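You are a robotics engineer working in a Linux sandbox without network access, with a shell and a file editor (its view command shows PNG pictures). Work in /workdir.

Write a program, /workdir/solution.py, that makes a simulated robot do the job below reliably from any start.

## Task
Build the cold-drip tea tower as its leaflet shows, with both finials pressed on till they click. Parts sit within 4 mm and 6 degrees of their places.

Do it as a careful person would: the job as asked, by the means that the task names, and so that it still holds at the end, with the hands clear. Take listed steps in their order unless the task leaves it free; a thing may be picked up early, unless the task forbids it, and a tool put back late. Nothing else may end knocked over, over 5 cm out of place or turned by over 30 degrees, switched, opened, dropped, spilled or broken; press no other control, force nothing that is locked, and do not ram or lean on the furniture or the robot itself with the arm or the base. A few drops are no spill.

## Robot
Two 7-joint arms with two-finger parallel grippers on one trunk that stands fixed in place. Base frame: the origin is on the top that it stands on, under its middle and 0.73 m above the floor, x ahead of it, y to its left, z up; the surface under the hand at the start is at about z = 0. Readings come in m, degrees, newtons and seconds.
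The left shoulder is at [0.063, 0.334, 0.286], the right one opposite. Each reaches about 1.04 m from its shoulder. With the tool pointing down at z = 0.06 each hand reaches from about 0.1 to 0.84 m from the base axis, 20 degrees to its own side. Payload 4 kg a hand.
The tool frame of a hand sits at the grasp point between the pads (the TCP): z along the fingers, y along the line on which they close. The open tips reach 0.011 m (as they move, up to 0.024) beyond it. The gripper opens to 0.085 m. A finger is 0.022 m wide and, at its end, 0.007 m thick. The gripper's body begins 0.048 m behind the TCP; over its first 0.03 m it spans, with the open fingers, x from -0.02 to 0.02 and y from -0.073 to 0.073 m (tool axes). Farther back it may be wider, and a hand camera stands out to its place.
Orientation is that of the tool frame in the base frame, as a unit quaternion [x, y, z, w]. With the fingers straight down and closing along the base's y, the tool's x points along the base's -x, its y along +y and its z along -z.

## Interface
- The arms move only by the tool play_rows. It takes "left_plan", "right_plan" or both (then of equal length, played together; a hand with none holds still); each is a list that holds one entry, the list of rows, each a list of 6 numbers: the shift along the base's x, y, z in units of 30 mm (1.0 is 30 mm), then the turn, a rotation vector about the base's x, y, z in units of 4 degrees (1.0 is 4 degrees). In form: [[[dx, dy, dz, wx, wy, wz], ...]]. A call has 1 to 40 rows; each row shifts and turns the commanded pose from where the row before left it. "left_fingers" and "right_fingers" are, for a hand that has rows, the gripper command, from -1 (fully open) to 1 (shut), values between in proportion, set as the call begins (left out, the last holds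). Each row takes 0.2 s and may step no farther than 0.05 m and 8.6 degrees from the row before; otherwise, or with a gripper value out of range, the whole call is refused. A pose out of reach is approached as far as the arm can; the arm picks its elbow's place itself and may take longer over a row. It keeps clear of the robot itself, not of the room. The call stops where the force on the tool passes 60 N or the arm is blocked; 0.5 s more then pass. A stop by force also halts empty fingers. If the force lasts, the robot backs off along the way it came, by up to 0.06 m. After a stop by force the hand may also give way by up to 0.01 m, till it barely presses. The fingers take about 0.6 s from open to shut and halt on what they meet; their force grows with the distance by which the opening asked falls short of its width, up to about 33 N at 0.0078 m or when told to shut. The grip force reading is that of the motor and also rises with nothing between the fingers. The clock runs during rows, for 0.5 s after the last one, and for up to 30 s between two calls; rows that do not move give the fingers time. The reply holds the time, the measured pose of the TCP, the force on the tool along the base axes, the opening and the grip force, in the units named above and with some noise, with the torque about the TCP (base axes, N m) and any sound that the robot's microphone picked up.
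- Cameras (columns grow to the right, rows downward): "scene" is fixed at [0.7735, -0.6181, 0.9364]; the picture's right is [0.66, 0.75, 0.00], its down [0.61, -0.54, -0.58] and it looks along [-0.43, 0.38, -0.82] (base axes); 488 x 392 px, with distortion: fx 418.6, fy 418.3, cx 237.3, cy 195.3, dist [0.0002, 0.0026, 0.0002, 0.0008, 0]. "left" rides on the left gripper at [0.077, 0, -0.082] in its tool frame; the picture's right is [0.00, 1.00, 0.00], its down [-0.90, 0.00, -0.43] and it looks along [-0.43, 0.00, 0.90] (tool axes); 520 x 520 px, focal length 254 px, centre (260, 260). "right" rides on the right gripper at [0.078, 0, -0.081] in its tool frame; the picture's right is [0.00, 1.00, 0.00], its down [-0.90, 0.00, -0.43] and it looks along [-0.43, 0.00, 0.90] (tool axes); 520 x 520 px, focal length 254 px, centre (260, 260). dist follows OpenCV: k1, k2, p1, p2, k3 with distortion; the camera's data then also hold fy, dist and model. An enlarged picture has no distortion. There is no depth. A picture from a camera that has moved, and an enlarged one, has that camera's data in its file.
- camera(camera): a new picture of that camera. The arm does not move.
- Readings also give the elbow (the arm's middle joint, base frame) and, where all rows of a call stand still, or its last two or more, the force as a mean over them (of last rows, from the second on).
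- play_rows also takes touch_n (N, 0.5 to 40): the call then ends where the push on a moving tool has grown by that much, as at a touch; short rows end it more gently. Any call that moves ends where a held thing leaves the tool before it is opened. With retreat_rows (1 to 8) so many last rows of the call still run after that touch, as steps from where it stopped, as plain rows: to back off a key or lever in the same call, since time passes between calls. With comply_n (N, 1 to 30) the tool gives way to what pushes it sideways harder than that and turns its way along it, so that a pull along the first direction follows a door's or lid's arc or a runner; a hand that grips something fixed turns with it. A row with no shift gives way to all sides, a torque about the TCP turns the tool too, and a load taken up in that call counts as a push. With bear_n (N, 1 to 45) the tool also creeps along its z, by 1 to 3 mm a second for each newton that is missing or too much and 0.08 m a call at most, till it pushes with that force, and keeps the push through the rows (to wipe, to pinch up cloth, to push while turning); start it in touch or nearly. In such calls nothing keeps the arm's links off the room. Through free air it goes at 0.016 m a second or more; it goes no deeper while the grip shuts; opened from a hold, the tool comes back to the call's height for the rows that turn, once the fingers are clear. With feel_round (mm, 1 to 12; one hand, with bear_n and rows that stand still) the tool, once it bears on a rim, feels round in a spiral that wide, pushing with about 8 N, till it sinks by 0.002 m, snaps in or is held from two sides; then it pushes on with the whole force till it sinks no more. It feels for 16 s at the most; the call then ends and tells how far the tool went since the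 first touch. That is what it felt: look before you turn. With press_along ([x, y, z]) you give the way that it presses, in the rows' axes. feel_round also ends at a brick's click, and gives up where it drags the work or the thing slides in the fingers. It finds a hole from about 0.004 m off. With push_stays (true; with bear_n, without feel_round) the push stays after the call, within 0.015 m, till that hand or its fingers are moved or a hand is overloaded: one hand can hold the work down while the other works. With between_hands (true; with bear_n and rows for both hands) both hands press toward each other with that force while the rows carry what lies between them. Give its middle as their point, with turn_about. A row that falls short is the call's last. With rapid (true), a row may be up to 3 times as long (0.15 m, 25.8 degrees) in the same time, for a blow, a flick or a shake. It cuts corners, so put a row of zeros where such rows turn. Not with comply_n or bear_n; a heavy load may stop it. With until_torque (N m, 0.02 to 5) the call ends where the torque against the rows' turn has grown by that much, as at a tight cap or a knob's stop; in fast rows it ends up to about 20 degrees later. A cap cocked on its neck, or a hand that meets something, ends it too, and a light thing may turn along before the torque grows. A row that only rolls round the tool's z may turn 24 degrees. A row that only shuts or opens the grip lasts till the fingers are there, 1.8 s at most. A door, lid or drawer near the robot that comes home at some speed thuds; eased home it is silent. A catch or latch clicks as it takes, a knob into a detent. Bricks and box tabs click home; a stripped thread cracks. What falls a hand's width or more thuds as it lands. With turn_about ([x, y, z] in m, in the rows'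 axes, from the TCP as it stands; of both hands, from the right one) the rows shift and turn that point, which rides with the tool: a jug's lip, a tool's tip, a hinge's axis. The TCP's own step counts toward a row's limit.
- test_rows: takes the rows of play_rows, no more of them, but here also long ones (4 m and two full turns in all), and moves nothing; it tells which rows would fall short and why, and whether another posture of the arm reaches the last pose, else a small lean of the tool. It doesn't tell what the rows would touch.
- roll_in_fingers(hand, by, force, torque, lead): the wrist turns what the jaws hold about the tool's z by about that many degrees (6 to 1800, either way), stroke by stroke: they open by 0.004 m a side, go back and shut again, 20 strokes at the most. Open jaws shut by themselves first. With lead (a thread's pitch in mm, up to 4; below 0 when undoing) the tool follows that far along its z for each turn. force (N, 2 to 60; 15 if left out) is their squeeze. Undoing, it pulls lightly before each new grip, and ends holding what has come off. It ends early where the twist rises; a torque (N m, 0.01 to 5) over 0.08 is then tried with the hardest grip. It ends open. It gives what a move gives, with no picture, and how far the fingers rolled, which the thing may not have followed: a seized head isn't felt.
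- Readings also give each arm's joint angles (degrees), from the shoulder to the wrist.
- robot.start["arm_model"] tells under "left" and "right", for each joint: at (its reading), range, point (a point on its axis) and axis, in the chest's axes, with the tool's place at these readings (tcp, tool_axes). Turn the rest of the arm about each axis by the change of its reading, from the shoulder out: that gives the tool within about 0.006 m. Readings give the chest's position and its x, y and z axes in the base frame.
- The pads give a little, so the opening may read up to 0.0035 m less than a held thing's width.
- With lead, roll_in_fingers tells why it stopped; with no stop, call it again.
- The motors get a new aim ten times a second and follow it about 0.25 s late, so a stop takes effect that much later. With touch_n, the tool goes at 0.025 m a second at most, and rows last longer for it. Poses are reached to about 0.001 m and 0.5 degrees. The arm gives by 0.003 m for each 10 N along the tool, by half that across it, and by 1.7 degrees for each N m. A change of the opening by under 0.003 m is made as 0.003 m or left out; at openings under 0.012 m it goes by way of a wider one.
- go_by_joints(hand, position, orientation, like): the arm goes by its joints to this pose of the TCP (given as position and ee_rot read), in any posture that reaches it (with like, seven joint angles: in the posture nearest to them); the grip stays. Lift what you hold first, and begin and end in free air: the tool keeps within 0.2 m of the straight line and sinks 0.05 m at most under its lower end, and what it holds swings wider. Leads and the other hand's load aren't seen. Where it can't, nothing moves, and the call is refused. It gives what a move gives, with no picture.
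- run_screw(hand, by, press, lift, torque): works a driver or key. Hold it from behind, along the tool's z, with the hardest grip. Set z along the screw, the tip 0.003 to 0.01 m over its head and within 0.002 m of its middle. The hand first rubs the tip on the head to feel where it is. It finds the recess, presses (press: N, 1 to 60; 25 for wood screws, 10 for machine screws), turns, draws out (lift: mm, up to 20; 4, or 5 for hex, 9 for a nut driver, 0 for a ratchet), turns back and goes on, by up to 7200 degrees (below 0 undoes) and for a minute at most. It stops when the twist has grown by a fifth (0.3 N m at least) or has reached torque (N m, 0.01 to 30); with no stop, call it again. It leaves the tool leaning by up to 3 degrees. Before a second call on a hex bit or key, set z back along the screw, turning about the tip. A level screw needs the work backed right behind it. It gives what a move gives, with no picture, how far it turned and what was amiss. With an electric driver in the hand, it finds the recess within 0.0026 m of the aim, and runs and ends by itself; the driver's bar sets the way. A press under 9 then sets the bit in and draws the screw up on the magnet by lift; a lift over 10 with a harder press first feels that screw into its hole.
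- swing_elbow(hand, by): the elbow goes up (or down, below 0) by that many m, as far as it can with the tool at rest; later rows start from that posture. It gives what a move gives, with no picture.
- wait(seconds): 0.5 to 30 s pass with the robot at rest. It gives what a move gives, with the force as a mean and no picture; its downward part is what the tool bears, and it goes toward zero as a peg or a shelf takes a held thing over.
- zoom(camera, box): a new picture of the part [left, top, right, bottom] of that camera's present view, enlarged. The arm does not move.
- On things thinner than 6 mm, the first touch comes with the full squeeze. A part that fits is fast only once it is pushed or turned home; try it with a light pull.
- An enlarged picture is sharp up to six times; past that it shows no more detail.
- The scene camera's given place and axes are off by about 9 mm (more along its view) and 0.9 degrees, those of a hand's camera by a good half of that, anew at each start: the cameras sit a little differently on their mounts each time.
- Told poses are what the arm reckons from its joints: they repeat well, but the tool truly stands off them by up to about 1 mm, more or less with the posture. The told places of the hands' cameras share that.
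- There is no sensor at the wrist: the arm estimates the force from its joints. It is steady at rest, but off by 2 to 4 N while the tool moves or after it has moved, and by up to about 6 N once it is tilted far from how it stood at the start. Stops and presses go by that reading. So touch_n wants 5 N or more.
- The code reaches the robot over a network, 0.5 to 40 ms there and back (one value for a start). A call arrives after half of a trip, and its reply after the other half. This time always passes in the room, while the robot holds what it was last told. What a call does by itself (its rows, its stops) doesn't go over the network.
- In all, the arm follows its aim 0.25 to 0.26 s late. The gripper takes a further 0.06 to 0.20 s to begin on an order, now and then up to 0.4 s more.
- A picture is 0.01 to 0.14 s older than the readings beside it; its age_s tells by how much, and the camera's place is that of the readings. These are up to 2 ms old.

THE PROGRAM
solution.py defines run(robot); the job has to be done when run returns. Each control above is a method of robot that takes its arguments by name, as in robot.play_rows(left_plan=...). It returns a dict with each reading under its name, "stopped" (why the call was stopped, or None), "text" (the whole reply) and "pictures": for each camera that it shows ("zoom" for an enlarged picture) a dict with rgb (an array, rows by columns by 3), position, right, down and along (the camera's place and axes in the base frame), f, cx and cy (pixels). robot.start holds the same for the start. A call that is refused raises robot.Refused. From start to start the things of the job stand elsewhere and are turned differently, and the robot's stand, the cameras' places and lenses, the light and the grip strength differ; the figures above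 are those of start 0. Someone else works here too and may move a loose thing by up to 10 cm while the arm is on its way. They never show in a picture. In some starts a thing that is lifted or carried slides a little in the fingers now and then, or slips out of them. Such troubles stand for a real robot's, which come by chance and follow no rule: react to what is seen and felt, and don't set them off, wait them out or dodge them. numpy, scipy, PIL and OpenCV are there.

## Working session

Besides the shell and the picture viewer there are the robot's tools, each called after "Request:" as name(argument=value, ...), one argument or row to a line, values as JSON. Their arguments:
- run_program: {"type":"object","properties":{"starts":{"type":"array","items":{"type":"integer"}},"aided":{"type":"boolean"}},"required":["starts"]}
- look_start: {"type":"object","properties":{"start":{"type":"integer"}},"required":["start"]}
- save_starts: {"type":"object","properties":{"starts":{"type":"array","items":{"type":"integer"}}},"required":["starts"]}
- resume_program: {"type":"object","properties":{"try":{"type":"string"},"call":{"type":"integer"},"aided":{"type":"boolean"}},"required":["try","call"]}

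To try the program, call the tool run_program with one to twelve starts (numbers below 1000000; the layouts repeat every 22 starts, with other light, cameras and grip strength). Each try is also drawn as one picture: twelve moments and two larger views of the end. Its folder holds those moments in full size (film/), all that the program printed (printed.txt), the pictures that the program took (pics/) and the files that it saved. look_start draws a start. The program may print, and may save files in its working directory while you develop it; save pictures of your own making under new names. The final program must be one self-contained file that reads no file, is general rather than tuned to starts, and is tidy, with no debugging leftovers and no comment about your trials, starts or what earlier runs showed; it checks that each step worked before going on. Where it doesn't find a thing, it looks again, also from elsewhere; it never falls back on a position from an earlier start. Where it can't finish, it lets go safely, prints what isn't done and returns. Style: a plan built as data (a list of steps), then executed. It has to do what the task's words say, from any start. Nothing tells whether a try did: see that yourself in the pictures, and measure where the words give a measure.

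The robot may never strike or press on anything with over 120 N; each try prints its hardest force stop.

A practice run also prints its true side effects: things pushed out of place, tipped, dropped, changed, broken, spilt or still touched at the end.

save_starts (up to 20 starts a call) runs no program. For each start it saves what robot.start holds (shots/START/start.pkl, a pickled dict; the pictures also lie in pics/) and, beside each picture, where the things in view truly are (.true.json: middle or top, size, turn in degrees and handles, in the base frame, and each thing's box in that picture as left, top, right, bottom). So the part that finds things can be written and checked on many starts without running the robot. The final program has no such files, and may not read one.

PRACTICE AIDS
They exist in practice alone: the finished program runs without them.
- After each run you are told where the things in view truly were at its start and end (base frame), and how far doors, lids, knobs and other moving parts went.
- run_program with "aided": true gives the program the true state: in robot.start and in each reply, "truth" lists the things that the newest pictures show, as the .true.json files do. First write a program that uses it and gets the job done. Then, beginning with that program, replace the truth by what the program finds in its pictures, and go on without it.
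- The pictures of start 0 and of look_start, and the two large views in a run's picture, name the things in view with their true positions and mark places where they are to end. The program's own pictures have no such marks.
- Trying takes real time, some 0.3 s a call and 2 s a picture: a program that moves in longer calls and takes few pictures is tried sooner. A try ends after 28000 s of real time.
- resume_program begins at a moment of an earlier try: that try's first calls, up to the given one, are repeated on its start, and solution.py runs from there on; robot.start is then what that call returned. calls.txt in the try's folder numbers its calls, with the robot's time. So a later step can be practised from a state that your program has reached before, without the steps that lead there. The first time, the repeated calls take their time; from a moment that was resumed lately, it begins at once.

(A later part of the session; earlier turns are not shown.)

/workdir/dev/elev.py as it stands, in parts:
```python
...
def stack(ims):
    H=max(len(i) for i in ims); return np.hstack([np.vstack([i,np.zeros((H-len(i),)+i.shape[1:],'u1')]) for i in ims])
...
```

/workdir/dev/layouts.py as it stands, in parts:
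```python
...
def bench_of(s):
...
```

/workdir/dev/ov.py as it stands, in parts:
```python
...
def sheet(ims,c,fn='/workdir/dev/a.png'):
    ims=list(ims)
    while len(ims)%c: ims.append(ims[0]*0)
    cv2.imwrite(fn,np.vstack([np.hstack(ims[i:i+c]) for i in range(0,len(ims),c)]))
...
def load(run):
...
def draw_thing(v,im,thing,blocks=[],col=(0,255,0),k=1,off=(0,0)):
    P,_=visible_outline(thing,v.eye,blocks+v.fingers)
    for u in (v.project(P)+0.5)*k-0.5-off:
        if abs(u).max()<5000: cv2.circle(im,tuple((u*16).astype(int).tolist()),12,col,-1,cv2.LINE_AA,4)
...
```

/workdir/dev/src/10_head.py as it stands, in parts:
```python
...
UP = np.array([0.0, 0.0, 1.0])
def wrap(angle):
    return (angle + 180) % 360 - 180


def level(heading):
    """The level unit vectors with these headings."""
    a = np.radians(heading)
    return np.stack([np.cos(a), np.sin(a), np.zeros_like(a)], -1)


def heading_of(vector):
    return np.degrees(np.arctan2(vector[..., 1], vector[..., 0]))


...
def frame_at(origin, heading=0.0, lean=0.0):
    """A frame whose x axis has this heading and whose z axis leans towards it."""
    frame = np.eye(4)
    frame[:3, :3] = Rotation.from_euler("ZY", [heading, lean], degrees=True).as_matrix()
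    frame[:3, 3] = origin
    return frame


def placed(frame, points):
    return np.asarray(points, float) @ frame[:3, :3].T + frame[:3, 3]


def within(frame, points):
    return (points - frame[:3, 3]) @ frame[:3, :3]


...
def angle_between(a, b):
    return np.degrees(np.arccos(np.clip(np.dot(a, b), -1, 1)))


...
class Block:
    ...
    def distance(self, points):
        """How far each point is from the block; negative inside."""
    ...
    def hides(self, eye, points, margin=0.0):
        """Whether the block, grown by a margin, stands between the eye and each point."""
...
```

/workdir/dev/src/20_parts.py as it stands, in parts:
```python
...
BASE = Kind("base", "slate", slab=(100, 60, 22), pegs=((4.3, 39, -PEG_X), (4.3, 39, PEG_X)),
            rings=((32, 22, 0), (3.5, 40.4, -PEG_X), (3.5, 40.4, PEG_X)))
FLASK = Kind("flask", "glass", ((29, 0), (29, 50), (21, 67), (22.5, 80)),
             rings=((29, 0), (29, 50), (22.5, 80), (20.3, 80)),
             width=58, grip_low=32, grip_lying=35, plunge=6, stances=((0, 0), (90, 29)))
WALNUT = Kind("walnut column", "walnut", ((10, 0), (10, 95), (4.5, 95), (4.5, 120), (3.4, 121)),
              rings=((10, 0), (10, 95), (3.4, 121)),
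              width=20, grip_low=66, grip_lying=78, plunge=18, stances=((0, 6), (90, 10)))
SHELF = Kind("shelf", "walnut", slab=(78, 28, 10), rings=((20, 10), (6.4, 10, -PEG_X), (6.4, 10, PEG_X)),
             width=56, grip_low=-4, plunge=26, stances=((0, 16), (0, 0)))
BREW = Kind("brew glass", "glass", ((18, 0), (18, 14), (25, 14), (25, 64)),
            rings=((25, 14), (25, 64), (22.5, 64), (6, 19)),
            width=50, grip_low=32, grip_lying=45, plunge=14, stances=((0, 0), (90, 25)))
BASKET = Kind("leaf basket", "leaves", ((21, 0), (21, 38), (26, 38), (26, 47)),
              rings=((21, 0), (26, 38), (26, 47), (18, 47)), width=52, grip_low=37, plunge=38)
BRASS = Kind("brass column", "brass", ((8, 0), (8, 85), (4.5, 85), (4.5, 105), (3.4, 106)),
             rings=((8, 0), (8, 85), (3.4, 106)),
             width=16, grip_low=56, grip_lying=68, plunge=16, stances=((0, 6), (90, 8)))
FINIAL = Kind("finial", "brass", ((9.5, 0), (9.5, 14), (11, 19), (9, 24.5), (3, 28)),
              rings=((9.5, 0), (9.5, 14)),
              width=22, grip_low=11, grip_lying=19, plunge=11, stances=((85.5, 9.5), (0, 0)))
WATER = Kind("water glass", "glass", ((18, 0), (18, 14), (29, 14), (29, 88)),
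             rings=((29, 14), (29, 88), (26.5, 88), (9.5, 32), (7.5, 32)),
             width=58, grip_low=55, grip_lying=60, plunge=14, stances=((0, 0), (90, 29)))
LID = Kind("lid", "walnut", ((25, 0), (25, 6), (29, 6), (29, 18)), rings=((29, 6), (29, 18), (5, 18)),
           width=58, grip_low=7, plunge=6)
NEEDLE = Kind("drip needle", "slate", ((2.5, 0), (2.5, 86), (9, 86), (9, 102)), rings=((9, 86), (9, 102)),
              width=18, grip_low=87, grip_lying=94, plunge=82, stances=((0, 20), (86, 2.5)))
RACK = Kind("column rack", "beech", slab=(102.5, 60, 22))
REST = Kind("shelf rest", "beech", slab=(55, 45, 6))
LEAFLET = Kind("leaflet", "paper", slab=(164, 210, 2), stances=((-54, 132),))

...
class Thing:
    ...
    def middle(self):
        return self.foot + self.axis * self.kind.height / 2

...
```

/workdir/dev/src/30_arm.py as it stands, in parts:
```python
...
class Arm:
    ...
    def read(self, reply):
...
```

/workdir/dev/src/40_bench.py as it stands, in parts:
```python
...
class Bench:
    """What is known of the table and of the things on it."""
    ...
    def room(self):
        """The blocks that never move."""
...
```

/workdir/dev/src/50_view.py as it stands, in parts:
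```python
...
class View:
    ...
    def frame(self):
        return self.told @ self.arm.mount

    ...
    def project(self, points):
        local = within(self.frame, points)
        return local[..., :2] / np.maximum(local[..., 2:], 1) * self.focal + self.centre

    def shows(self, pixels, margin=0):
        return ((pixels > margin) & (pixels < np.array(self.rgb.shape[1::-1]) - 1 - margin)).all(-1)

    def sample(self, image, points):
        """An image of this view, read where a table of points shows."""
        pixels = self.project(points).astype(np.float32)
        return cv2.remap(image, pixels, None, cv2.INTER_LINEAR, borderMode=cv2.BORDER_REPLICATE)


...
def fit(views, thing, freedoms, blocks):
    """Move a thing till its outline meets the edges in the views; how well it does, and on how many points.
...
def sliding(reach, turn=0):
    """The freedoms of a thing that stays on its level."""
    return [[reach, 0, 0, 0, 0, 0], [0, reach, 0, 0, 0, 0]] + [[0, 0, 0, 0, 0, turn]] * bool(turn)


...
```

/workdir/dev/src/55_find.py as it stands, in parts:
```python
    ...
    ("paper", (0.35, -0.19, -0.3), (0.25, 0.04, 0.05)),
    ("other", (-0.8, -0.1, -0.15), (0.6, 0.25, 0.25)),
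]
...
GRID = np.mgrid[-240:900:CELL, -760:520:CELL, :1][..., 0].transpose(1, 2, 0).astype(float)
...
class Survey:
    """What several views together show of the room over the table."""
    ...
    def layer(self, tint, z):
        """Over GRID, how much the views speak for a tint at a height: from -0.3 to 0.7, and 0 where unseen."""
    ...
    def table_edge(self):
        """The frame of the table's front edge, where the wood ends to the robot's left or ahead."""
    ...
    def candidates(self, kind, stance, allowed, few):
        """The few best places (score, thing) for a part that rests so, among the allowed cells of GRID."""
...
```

View /workdir/dev/a.png

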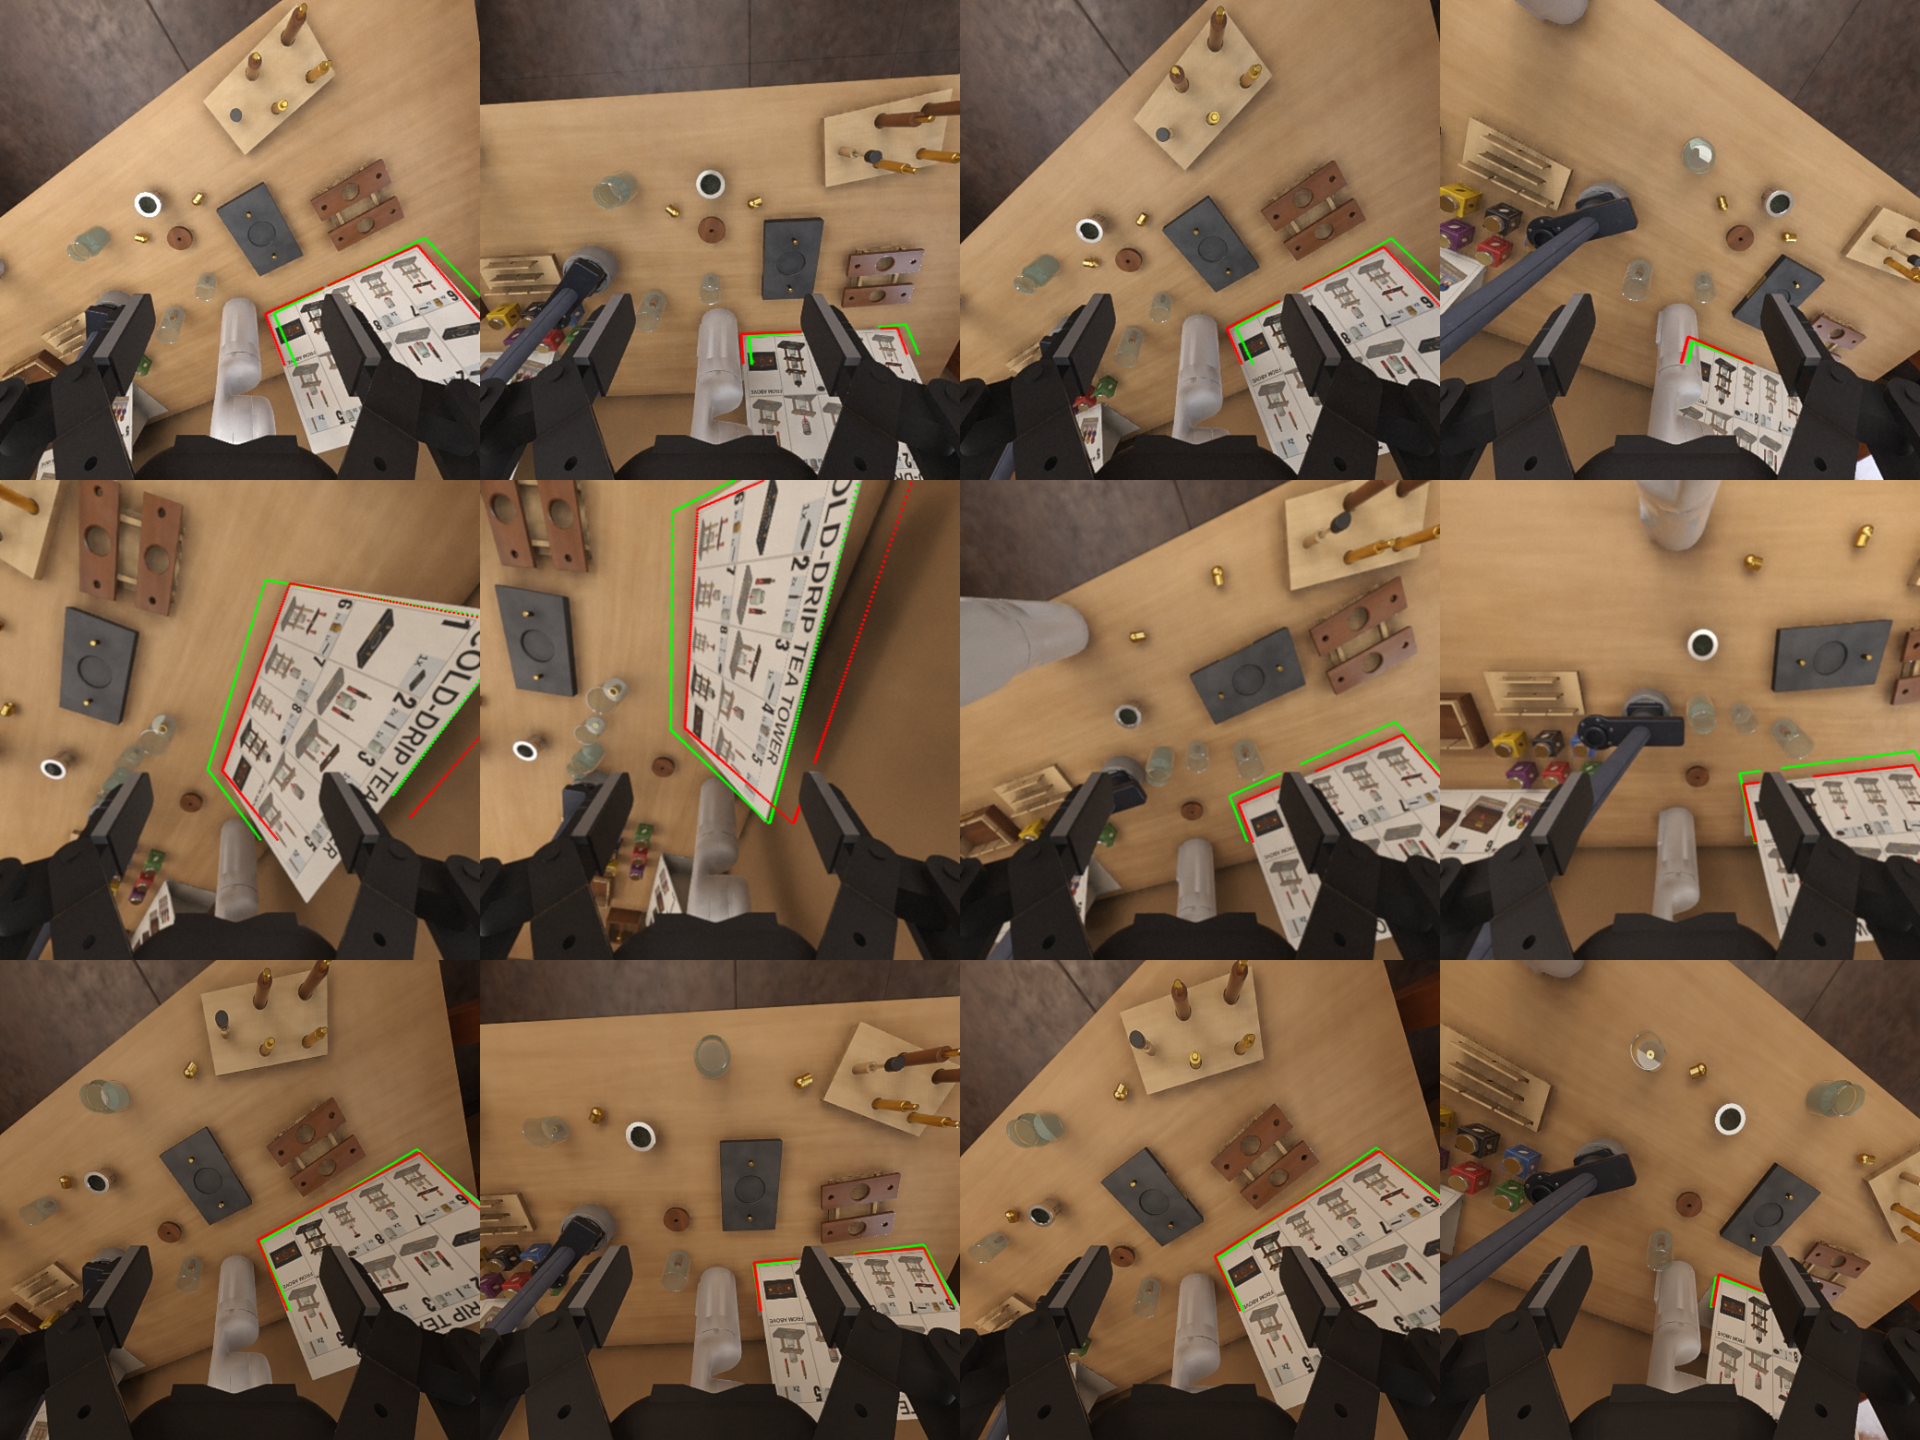

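```bash
cd /workdir/dev; sed -i 's/slab=(164, 210, 2), stances=((-54, 132),)/slab=(141, 210, 2), stances=((-70, 132),)/' src/20_parts.py
cat > t5.py <<'E'
from ov import *
M=pickle.load(open('mounts.pkl','rb'))
for s in range(22,33):
    st,arms,views,things,T=load(f'015_start{s}')
    bench=Bench(list(arms.values())); t0=time.time()
    full=[v for v in views if not v.zoom]
    tl=[t for t in T if t['name']=='leaflet'][0]; tt=frame_at(np.array(tl['centre'])*1000-level(tl['yaw']+90)*48,tl['yaw']+90)
    out=[]
    for vs in (full[:2],[v for v in full if v.phase=='survey']):
        sv=Survey(vs,bench.room()); e=sv.table_edge()
        loc=within(e,GRID); ok=(loc[...,1]<0)&(loc[...,0]>-130)&(loc[...,1]>-800)
        lf=sv.candidates(LEAFLET,LEAFLET.stances[0],ok,2); t=lf[0][1]
        out+=[[round(float(c),2) for c,t in lf],within(tt,t.foot)[:2].round(),round(wrap(heading_of(t.frame[:3,0])-tl['yaw']-90))]
    print(s,*out)
E
python t5.py
```

```text
22 [0.27, 0.19] [-107.    3.] -180 [0.35, 0.24] [-7.  1.] 0
23 [0.24, 0.2] [103. -59.] -14 [0.31, 0.17] [ 95. -71.] -5
24 [0.34, 0.22] [ 15. -30.] -146 [0.43, 0.26] [-5. -2.] 1
25 [0.24, 0.14] [-30. 139.] 111 [0.32, 0.17] [ 3. 37.] 0
26 [0.34, 0.18] [11.  1.] 0 [0.37, 0.22] [11. -4.] 0
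27 [0.33, 0.21] [  52. -126.] 23 [0.36, 0.23] [  3. -11.] 2
28 [0.33, 0.25] [-11. -12.] 1 [0.43, 0.25] [ -7. -12.] -2
29 [0.32, 0.17] [18. -8.] 1 [0.36, 0.27] [12. -3.] -5
30 [0.32, 0.23] [ 71. -30.] -168 [0.36, 0.24] [22. 22.] -15
31 [0.29, 0.21] [ -8. 108.] -78 [0.36, 0.25] [ 0. -2.] 0
32 [0.33, 0.19] [-0.  0.] 0 [0.36, 0.25] [ 3. -3.] 0
```

```bash
cd /workdir/dev; python - <<'E'
p='src/55_find.py'; s=open(p).read()
s=s.replace('''    ("other",''','''    ("paper", (0.1, -0.17, -0.27), (0.3, 0.05, 0.06)),
    ("other",''')
open(p,'w').write(s)
E
cat > t5.py <<'E'
from ov import *
M=pickle.load(open('mounts.pkl','rb')); ims=[]
for s in range(22,33):
    st,arms,views,things,T=load(f'015_start{s}')
    bench=Bench(list(arms.values())); t0=time.time()
    full=[v for v in views if not v.zoom]
    tl=[t for t in T if t['name']=='leaflet'][0]; tt=frame_at(np.array(tl['centre'])*1000-level(tl['yaw']+90)*48,tl['yaw']+90)
    out=[]
    vs=[v for v in full if v.phase=='survey']
    sv=Survey(vs,bench.room()); e=sv.table_edge()
    loc=within(e,GRID); ok=(loc[...,1]<0)&(loc[...,0]>-130)&(loc[...,1]>-800)
    lf=sv.candidates(LEAFLET,LEAFLET.stances[0],ok,2); t=lf[0][1]
    out+=[[round(float(c),2) for c,t in lf],within(tt,t.foot)[:2].round(),round(wrap(heading_of(t.frame[:3,0])-tl['yaw']-90))]
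    q=fit(vs,t,sliding(30,6),bench.room())
    out+=[np.round(q,2),within(tt,t.foot)[:2].round(),round(wrap(heading_of(t.frame[:3,0])-tl['yaw']-90))]
    print(s,*out)
    if s in (23,30):
      for v in vs:
        im=v.rgb[:,:,::-1].astype('u1').copy(); draw_thing(v,im,t); ims.append(cv2.resize(im,(330,330)))
sheet(ims,6)
E
python t5.py
```

```text
22 [0.35, 0.26] [-25.   2.] 9 [  0.41 817.  ] [-1. -3.] 1
23 [0.32, 0.18] [ 99. -55.] -5 [   0.24 1068.  ] [ 98. -23.] -2
24 [0.45, 0.27] [-5. -2.] 1 [   0.39 1428.  ] [-4.  3.] 0
25 [0.36, 0.19] [ 3. -8.] 0 [  0.67 512.  ] [ 8. -5.] 0
26 [0.39, 0.22] [ 8. -2.] 0 [   0.52 1151.  ] [8. 2.] 0
27 [0.38, 0.23] [3. 9.] -1 [   0.4 1323. ] [5. 4.] 0
28 [0.45, 0.24] [ -7. -12.] 1 [   0.28 1500.  ] [ -6. -10.] 1
29 [0.38, 0.23] [12. -3.] -5 [  0.38 944.  ] [14. -6.] -1
30 [0.38, 0.27] [  4. -15.] 0 [   0.35 1552.  ] [4. 4.] -1
31 [0.37, 0.26] [ 0. -2.] 0 [   0.36 1000.  ] [ 2. -7.] 1
32 [0.38, 0.25] [ 3. -3.] 0 [   0.43 1068.  ] [ 2. -5.] 0
```

View /workdir/dev/a.png

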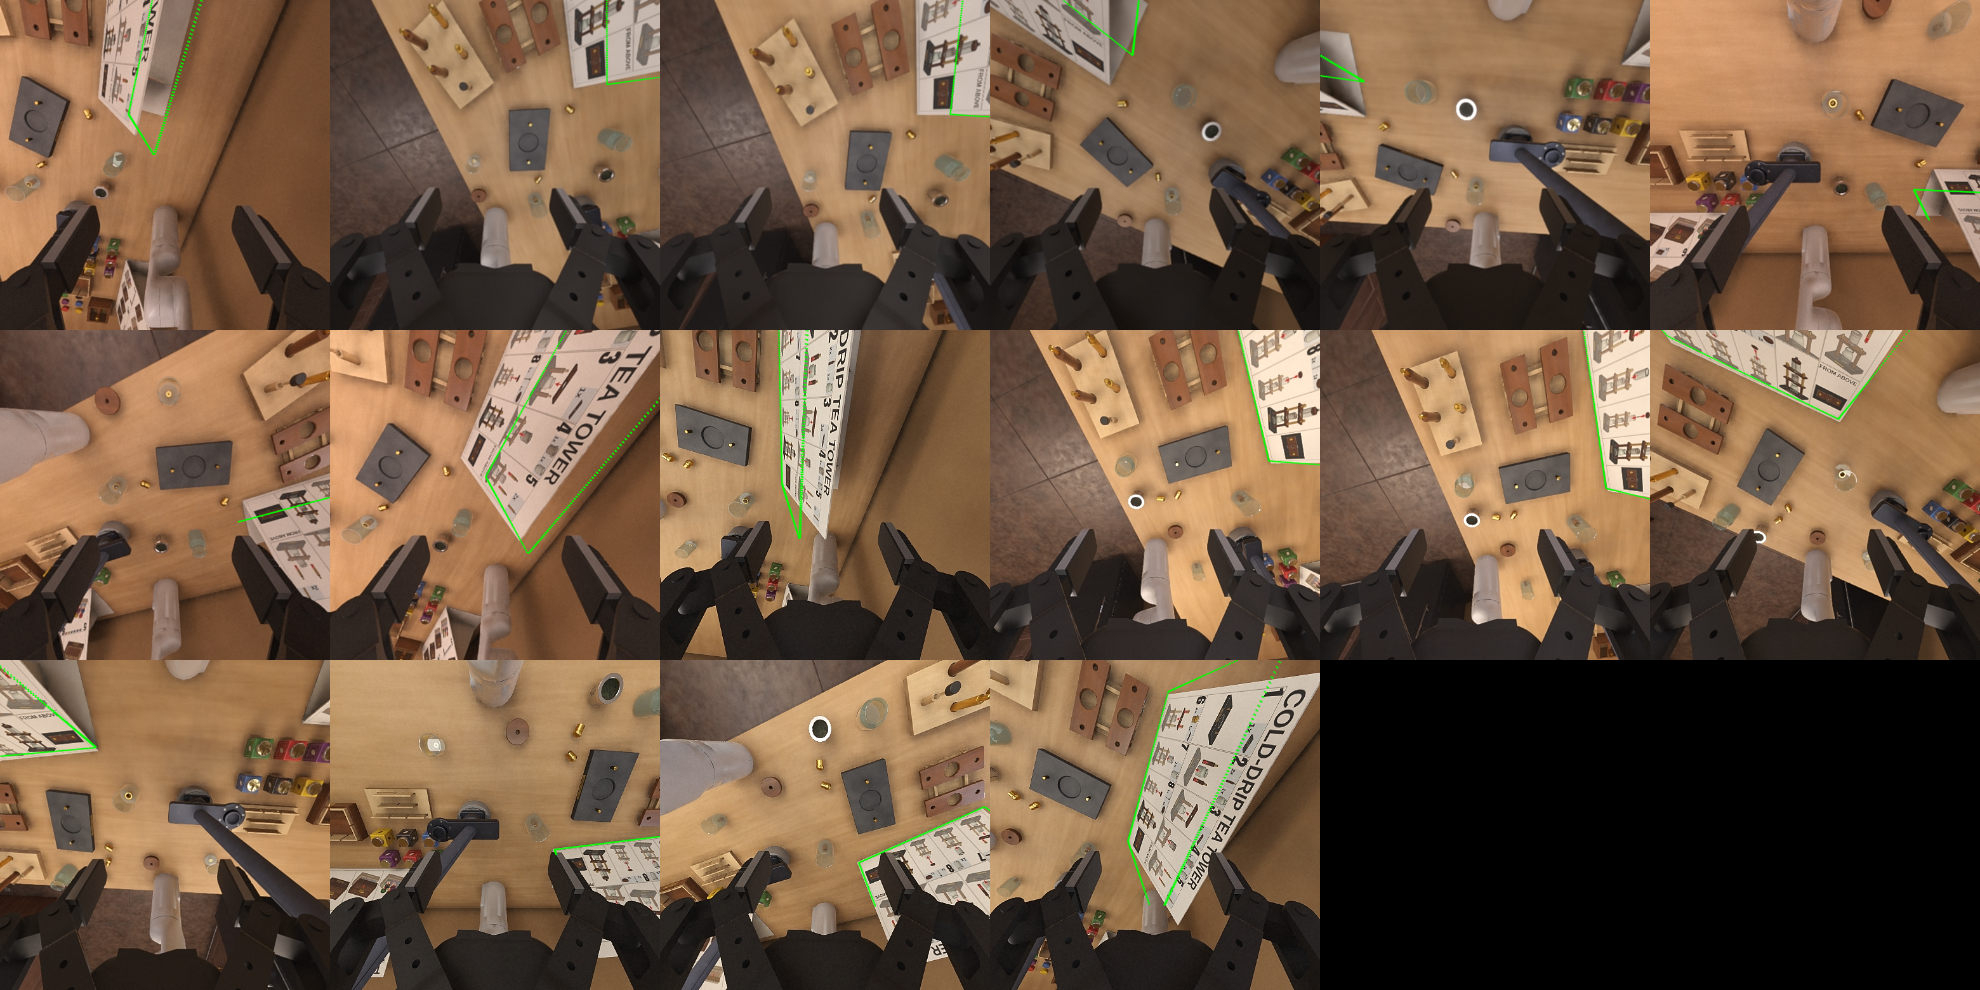

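```bash
cd /workdir/dev; cat > t6.py <<'E'
from ov import *
M=pickle.load(open('mounts.pkl','rb')); D=[]
for s in (23,24,27,28,30,26):
    st,arms,views,things,T=load(f'015_start{s}')
    for h,a in arms.items(): a.mount=M[s,h]
    tl=[t for t in T if t['name']=='leaflet'][0]; h=tl['yaw']+90
    D.append((frame_at(np.array(tl['centre'])*[1000,1000,0]-level(h)*96.5,h),[v for v in views if not v.zoom]))
# top edge and back edge: score of a line along y at (x,z)
def line_scores(xs,zs):
    S=np.zeros((len(xs),len(zs))); N=S.copy()
    for f,vs in D:
        for v in vs:
            l=cv2.GaussianBlur(v.rgb,None,1.0); g=np.sqrt((cv2.Sobel(l,-1,1,0)**2+cv2.Sobel(l,-1,0,1)**2).sum(2))
            wood=cv2.dilate((np.log((l[...,0]+4)/(l[...,2]+4))>0.42).astype('f4'),np.ones((3,3)))
            P=placed(f,np.stack(np.meshgrid(xs,zs,np.linspace(-200,200,20),indexing='ij'),-1)[...,[0,2,1]]).reshape(-1,20,3)
            ok=v.shows(v.project(P),3)
            for b in v.fingers: ok&=~b.hides(v.eye,P,3)
            S+=(v.sample(np.minimum(g,150)*wood,P)*ok).sum(1).reshape(S.shape); N+=ok.sum(1).reshape(S.shape)
    return S/(N+50)
xs=np.arange(-20,220,2.); zs=np.arange(-10,330,2.)
S=line_scores(xs,zs)
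for lo,hi in ((200,330),(-10,30)):
    m=S*((zs>lo)&(zs<hi)); i,j=np.unravel_index(m.argmax(),m.shape); print(xs[i],zs[j],m.max())
cv2.imwrite('a.png',cv2.resize((S/S.max()*255).T[::-1],None,fx=4,fy=4))
E
python t6.py
```

```text
154.0 266.0 62.817052663758744
0.0 4.0 95.94595101137179[ WARN:0@49.906] global loadsave.cpp:1063 imwrite_ Unsupported depth image for selected encoder is fallbacked to CV_8U.
```

```bash
cd /workdir/dev; sed -i 's/slab=(141, 210, 2), stances=((-70, 132),)/slab=(153, 210, 1), stances=((-60, 133),)/' src/20_parts.py; sed -i "s/+90)\*48/+90)*19.5/" t5.py; python t5.py
```

```text
22 [0.37, 0.23] [-2. -5.] 0 [  0.52 799.  ] [-3. -3.] 1
23 [0.37, 0.2] [ 2. -4.] 1 [   0.53 1227.  ] [ 0. -2.] 0
24 [0.63, 0.29] [-7.  1.] 1 [   0.48 1367.  ] [-6.  4.] 0
25 [0.35, 0.15] [ 3. -8.] 0 [  0.77 512.  ] [ 6. -2.] 0
26 [0.47, 0.21] [ 3. -4.] 0 [   0.63 1180.  ] [ 6. -1.] -1
27 [0.54, 0.22] [ 4. -4.] -1 [   0.49 1346.  ] [ 5. -3.] 0
28 [0.6, 0.21] [-7. -8.] 1 [   0.4 1422. ] [-5. -6.] 0
29 [0.41, 0.23] [ -2. -11.] -2 [  0.43 949.  ] [-2. -8.] -2
30 [0.55, 0.24] [2. 1.] -3 [   0.41 1529.  ] [-0. -2.] -2
31 [0.49, 0.23] [ 0. -4.] 0 [  0.53 956.  ] [-2. -5.] 0
32 [0.49, 0.27] [-3.  3.] 0 [   0.56 1011.  ] [ 0. -4.] 0
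```

```bash
cd /workdir/dev; cat > t7.py <<'E'
from ov import *
M=pickle.load(open('mounts.pkl','rb')); R={}
for s in range(22,33):
    st,arms,views,things,T=load(f'015_start{s}')
    for h,a in arms.items(): a.mount=M[s,h]
    bench=Bench(list(arms.values())); t0=time.time()
    full=[v for v in views if not v.zoom]
    tb=[t for t in things if t.kind is BASE][0]
    tl=[t for t in T if t['name']=='leaflet'][0]; lf=Thing(LEAFLET,frame_at(np.array(tl['centre'])*1000-level(tl['yaw']+90)*19.5,tl['yaw']+90,-60))
    blocks=bench.room()+tb.blocks()+lf.blocks()
    sv=Survey(full,blocks); e=sv.table_edge()
    loc=within(e,GRID); ok=(loc[...,1]<0)&(loc[...,0]>-130)&(loc[...,1]>-800)
    for b in blocks: ok&=b.distance(GRID+UP*10)>5
    for k in [RACK,SHELF,WALNUT,BRASS,NEEDLE,LID,BASKET,FLASK,BREW,WATER,FINIAL]:
        for c,t in sv.candidates(k,k.stances[0],ok,5 if k in (FINIAL,BRASS) else 4):
            vs=sorted([v for v in full if v.shows(v.project(t.middle),10) and not any(b.hides(v.eye,t.middle) for b in v.fingers)],key=lambda v:np.linalg.norm(v.eye-t.middle))[:7]
            q,n=fit(vs,t,sliding(6,5 if k.slab else 0 if t.upright else 25),blocks)
            near=min(things,key=lambda o:np.linalg.norm(o.middle-t.middle)+(o.kind is not k)*10); d=np.linalg.norm(near.middle-t.middle)
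            R.setdefault(k.name,[]).append((near.kind is k and d<8,round(float(c),2),round(q,2),round(d,1),near.kind.name[:5] if d<60 else '-',s,round(angle_between(near.axis,t.axis))))
    print(s,'%.0fs'%(time.time()-t0),end=' ')
print()
for k,r in R.items():
    g=np.array([x[1:4]+x[6:] for x in r if x[0]]); print(k,len(g),'score',np.percentile(g[:,0],[0,50]),'q',np.percentile(g[:,1],[0,50]),'err',np.percentile(g[:,2],[50,100]),'ang',g[:,3].max())
    print('    false',[tuple(map(str,x[1:6])) for x in sorted([x for x in r if not x[0]],key=lambda x:-x[1]*x[2])[:5]])
pickle.dump(R,open('R.pkl','wb'))
E
python t7.py | tr -d "'"
```

```text
22 8s 23 8s 24 8s 25 8s 26 8s 27 8s 28 8s 29 8s 30 8s 31 8s 32 8s 
column rack 8 score [0.54 0.6 ] q [0.56 0.66] err [1.35 3.1 ] ang 0.0
    false [(0.61, 0.67, 59.3, brass, 24), (0.62, 0.64, 59.3, brass, 26), (0.61, 0.51, 58.8, brass, 28), (0.28, 0.32, 73.5, -, 27), (0.21, 0.42, 74.5, -, 25)]
shelf 22 score [0.47 0.61] q [0.49 0.61] err [1.35 3.5 ] ang 0.0
    false [(0.49, 0.41, 62.8, -, 29), (0.54, 0.37, 61.5, -, 32), (0.5, 0.37, 63.4, -, 32), (0.47, 0.39, 52.3, shelf, 28), (0.5, 0.36, 51.5, shelf, 30)]
walnut column 22 score [0.26 0.33] q [0.   0.58] err [2.05 5.2 ] ang 0.0
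    false [(0.26, 0.29, 72.8, -, 30), (0.22, 0.34, 78.5, -, 27), (0.24, 0.31, 84.8, -, 25), (0.24, 0.27, 81.1, -, 29), (0.26, 0.24, 81.7, -, 23)]
brass column 22 score [0.53 0.61] q [0.47 0.58] err [1.85 4.7 ] ang 0.0
    false [(0.26, 0.36, 29.6, walnu, 24), (0.26, 0.3, 22.9, walnu, 27), (0.19, 0.4, 28.1, walnu, 24), (0.16, 0.4, 8.2, walnu, 23), (0.2, 0.32, 34.9, walnu, 28)]
drip needle 11 score [0.29 0.35] q [0.4  0.46] err [1.5 2.3] ang 0.0
    false [(0.11, 0.46, 282.1, -, 26), (0.13, 0.38, 237.1, -, 28), (0.14, 0.33, 270.6, -, 30), (0.14, 0.32, 251.8, -, 23), (0.12, 0.34, 188.3, -, 27)]
lid 11 score [0.58 0.74] q [0.48 0.64] err [0.7 2.4] ang 0.0
    false [(0.5, 0.31, 63.0, -, 28), (0.5, 0.31, 52.9, shelf, 30), (0.5, 0.3, 54.1, shelf, 26), (0.44, 0.34, 60.2, -, 29), (0.48, 0.31, 53.2, shelf, 27)]
leaf basket 3 score [0.27 0.29] q [0.52 0.57] err [1.7 2.3] ang 0.0
    false [(0.31, 0.35, 9.1, leaf , 29), (0.31, 0.34, 9.3, leaf , 30), (0.26, 0.34, 8.6, leaf , 22), (0.28, 0.29, 8.3, leaf , 26), (0.25, 0.32, 8.5, leaf , 31)]
flask 11 score [0.3  0.37] q [0.39 0.41] err [2.2 3.6] ang 0.0
    false [(0.55, 0.26, 10.4, brew , 27), (0.41, 0.31, 6.2, water, 25), (0.55, 0.23, 10.6, brew , 25), (0.55, 0.23, 8.7, brew , 32), (0.44, 0.28, 4.1, water, 32)]
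brew glass 11 score [0.28 0.44] q [0.4  0.44] err [1.6 2.7] ang 0.0
    false [(0.41, 0.32, 12.1, water, 32), (0.37, 0.35, 12.2, water, 25), (0.41, 0.31, 12.6, water, 31), (0.37, 0.31, 12.4, water, 29), (0.43, 0.24, 12.2, water, 26)]
water glass 11 score [0.3 0.4] q [0.39 0.44] err [1.5 2.5] ang 0.0
    false [(0.47, 0.25, 13.2, brew , 25), (0.41, 0.28, 4.3, flask, 31), (0.5, 0.22, 14.8, brew , 27), (0.44, 0.25, 13.3, flask, 30), (0.47, 0.23, 13.4, brew , 22)]
finial 39 score [0.43 0.5 ] q [0.38 0.47] err [2.4 7. ] ang 170.0
    false [(0.5, 0.54, 280.0, -, 29), (0.5, 0.53, 55.5, brass, 30), (0.52, 0.47, 53.2, brass, 23), (0.55, 0.43, 53.9, brass, 23), (0.55, 0.41, 56.3, brass, 30)]
```

```bash
cd /workdir/dev; cat > t8.py <<'E'
from ov import *
U=[]
for s in range(22):
    b=bench_of(s)
    for t in b.loose+[b.base]:
        U.append([*within(b.edge,t.middle)[:2]+[0,390],t.kind in (WALNUT,BRASS,NEEDLE,SHELF),np.linalg.norm(t.middle[:2])])
U=np.array(U); print(U[U[:,2]==0].min(0),U[U[:,2]==0].max(0),U[U[:,2]==1].min(0),U[U[:,2]==1].max(0))
M=pickle.load(open('mounts.pkl','rb')); ims=[]
s=29
st,arms,views,things,T=load(f'015_start{s}')
for h,a in arms.items(): a.mount=M[s,h]
bench=Bench(list(arms.values())); full=[v for v in views if not v.zoom]
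tb=[t for t in things if t.kind is BASE][0]
sv=Survey(full,bench.room()+tb.blocks()); e=sv.table_edge()
loc=within(e,GRID); ok=(loc[...,1]<0)&(loc[...,0]>-130)&(loc[...,1]>-800)
for c,t in sv.candidates(FINIAL,FINIAL.stances[0],ok,6): print(c,t.middle,within(e,t.middle))
for tint,z in (('brass',8),('walnut',56),('glass',48),('slate',112),('leaves',40),('beech',24)):
    ims.append(cv2.resize(np.clip((sv.layer(tint,z)+.3)*255*(0.6+0.4*ok),0,255).astype('u1')[::-1,::-1],None,fx=1.8,fy=1.8))
sheet(ims,3)
E
python t8.py
```

```text
[ -55.   -172.      0.     84.96] [524.67 352.     0.   524.86] [ 452.55 -108.89    1.    453.35] [714.88 318.     1.   752.77]
0.5850054 [112.09 -29.02  10.6 ] [  99.78 -273.26   10.6 ]
0.5442778 [114.52 -27.61  10.6 ] [ 100.5  -270.55   10.6 ]
0.5202821 [152.39 110.52  10.6 ] [  29.61 -146.1    10.6 ]
0.5037122 [ 685.02 -651.91   10.6 ] [ 945.36 -308.59   10.6 ]
0.49749056 [150.98 108.09  10.6 ] [  30.33 -148.81   10.6 ]
0.46966034 [ 683.61 -645.48   10.6 ] [ 939.81 -305.04   10.6 ]
```

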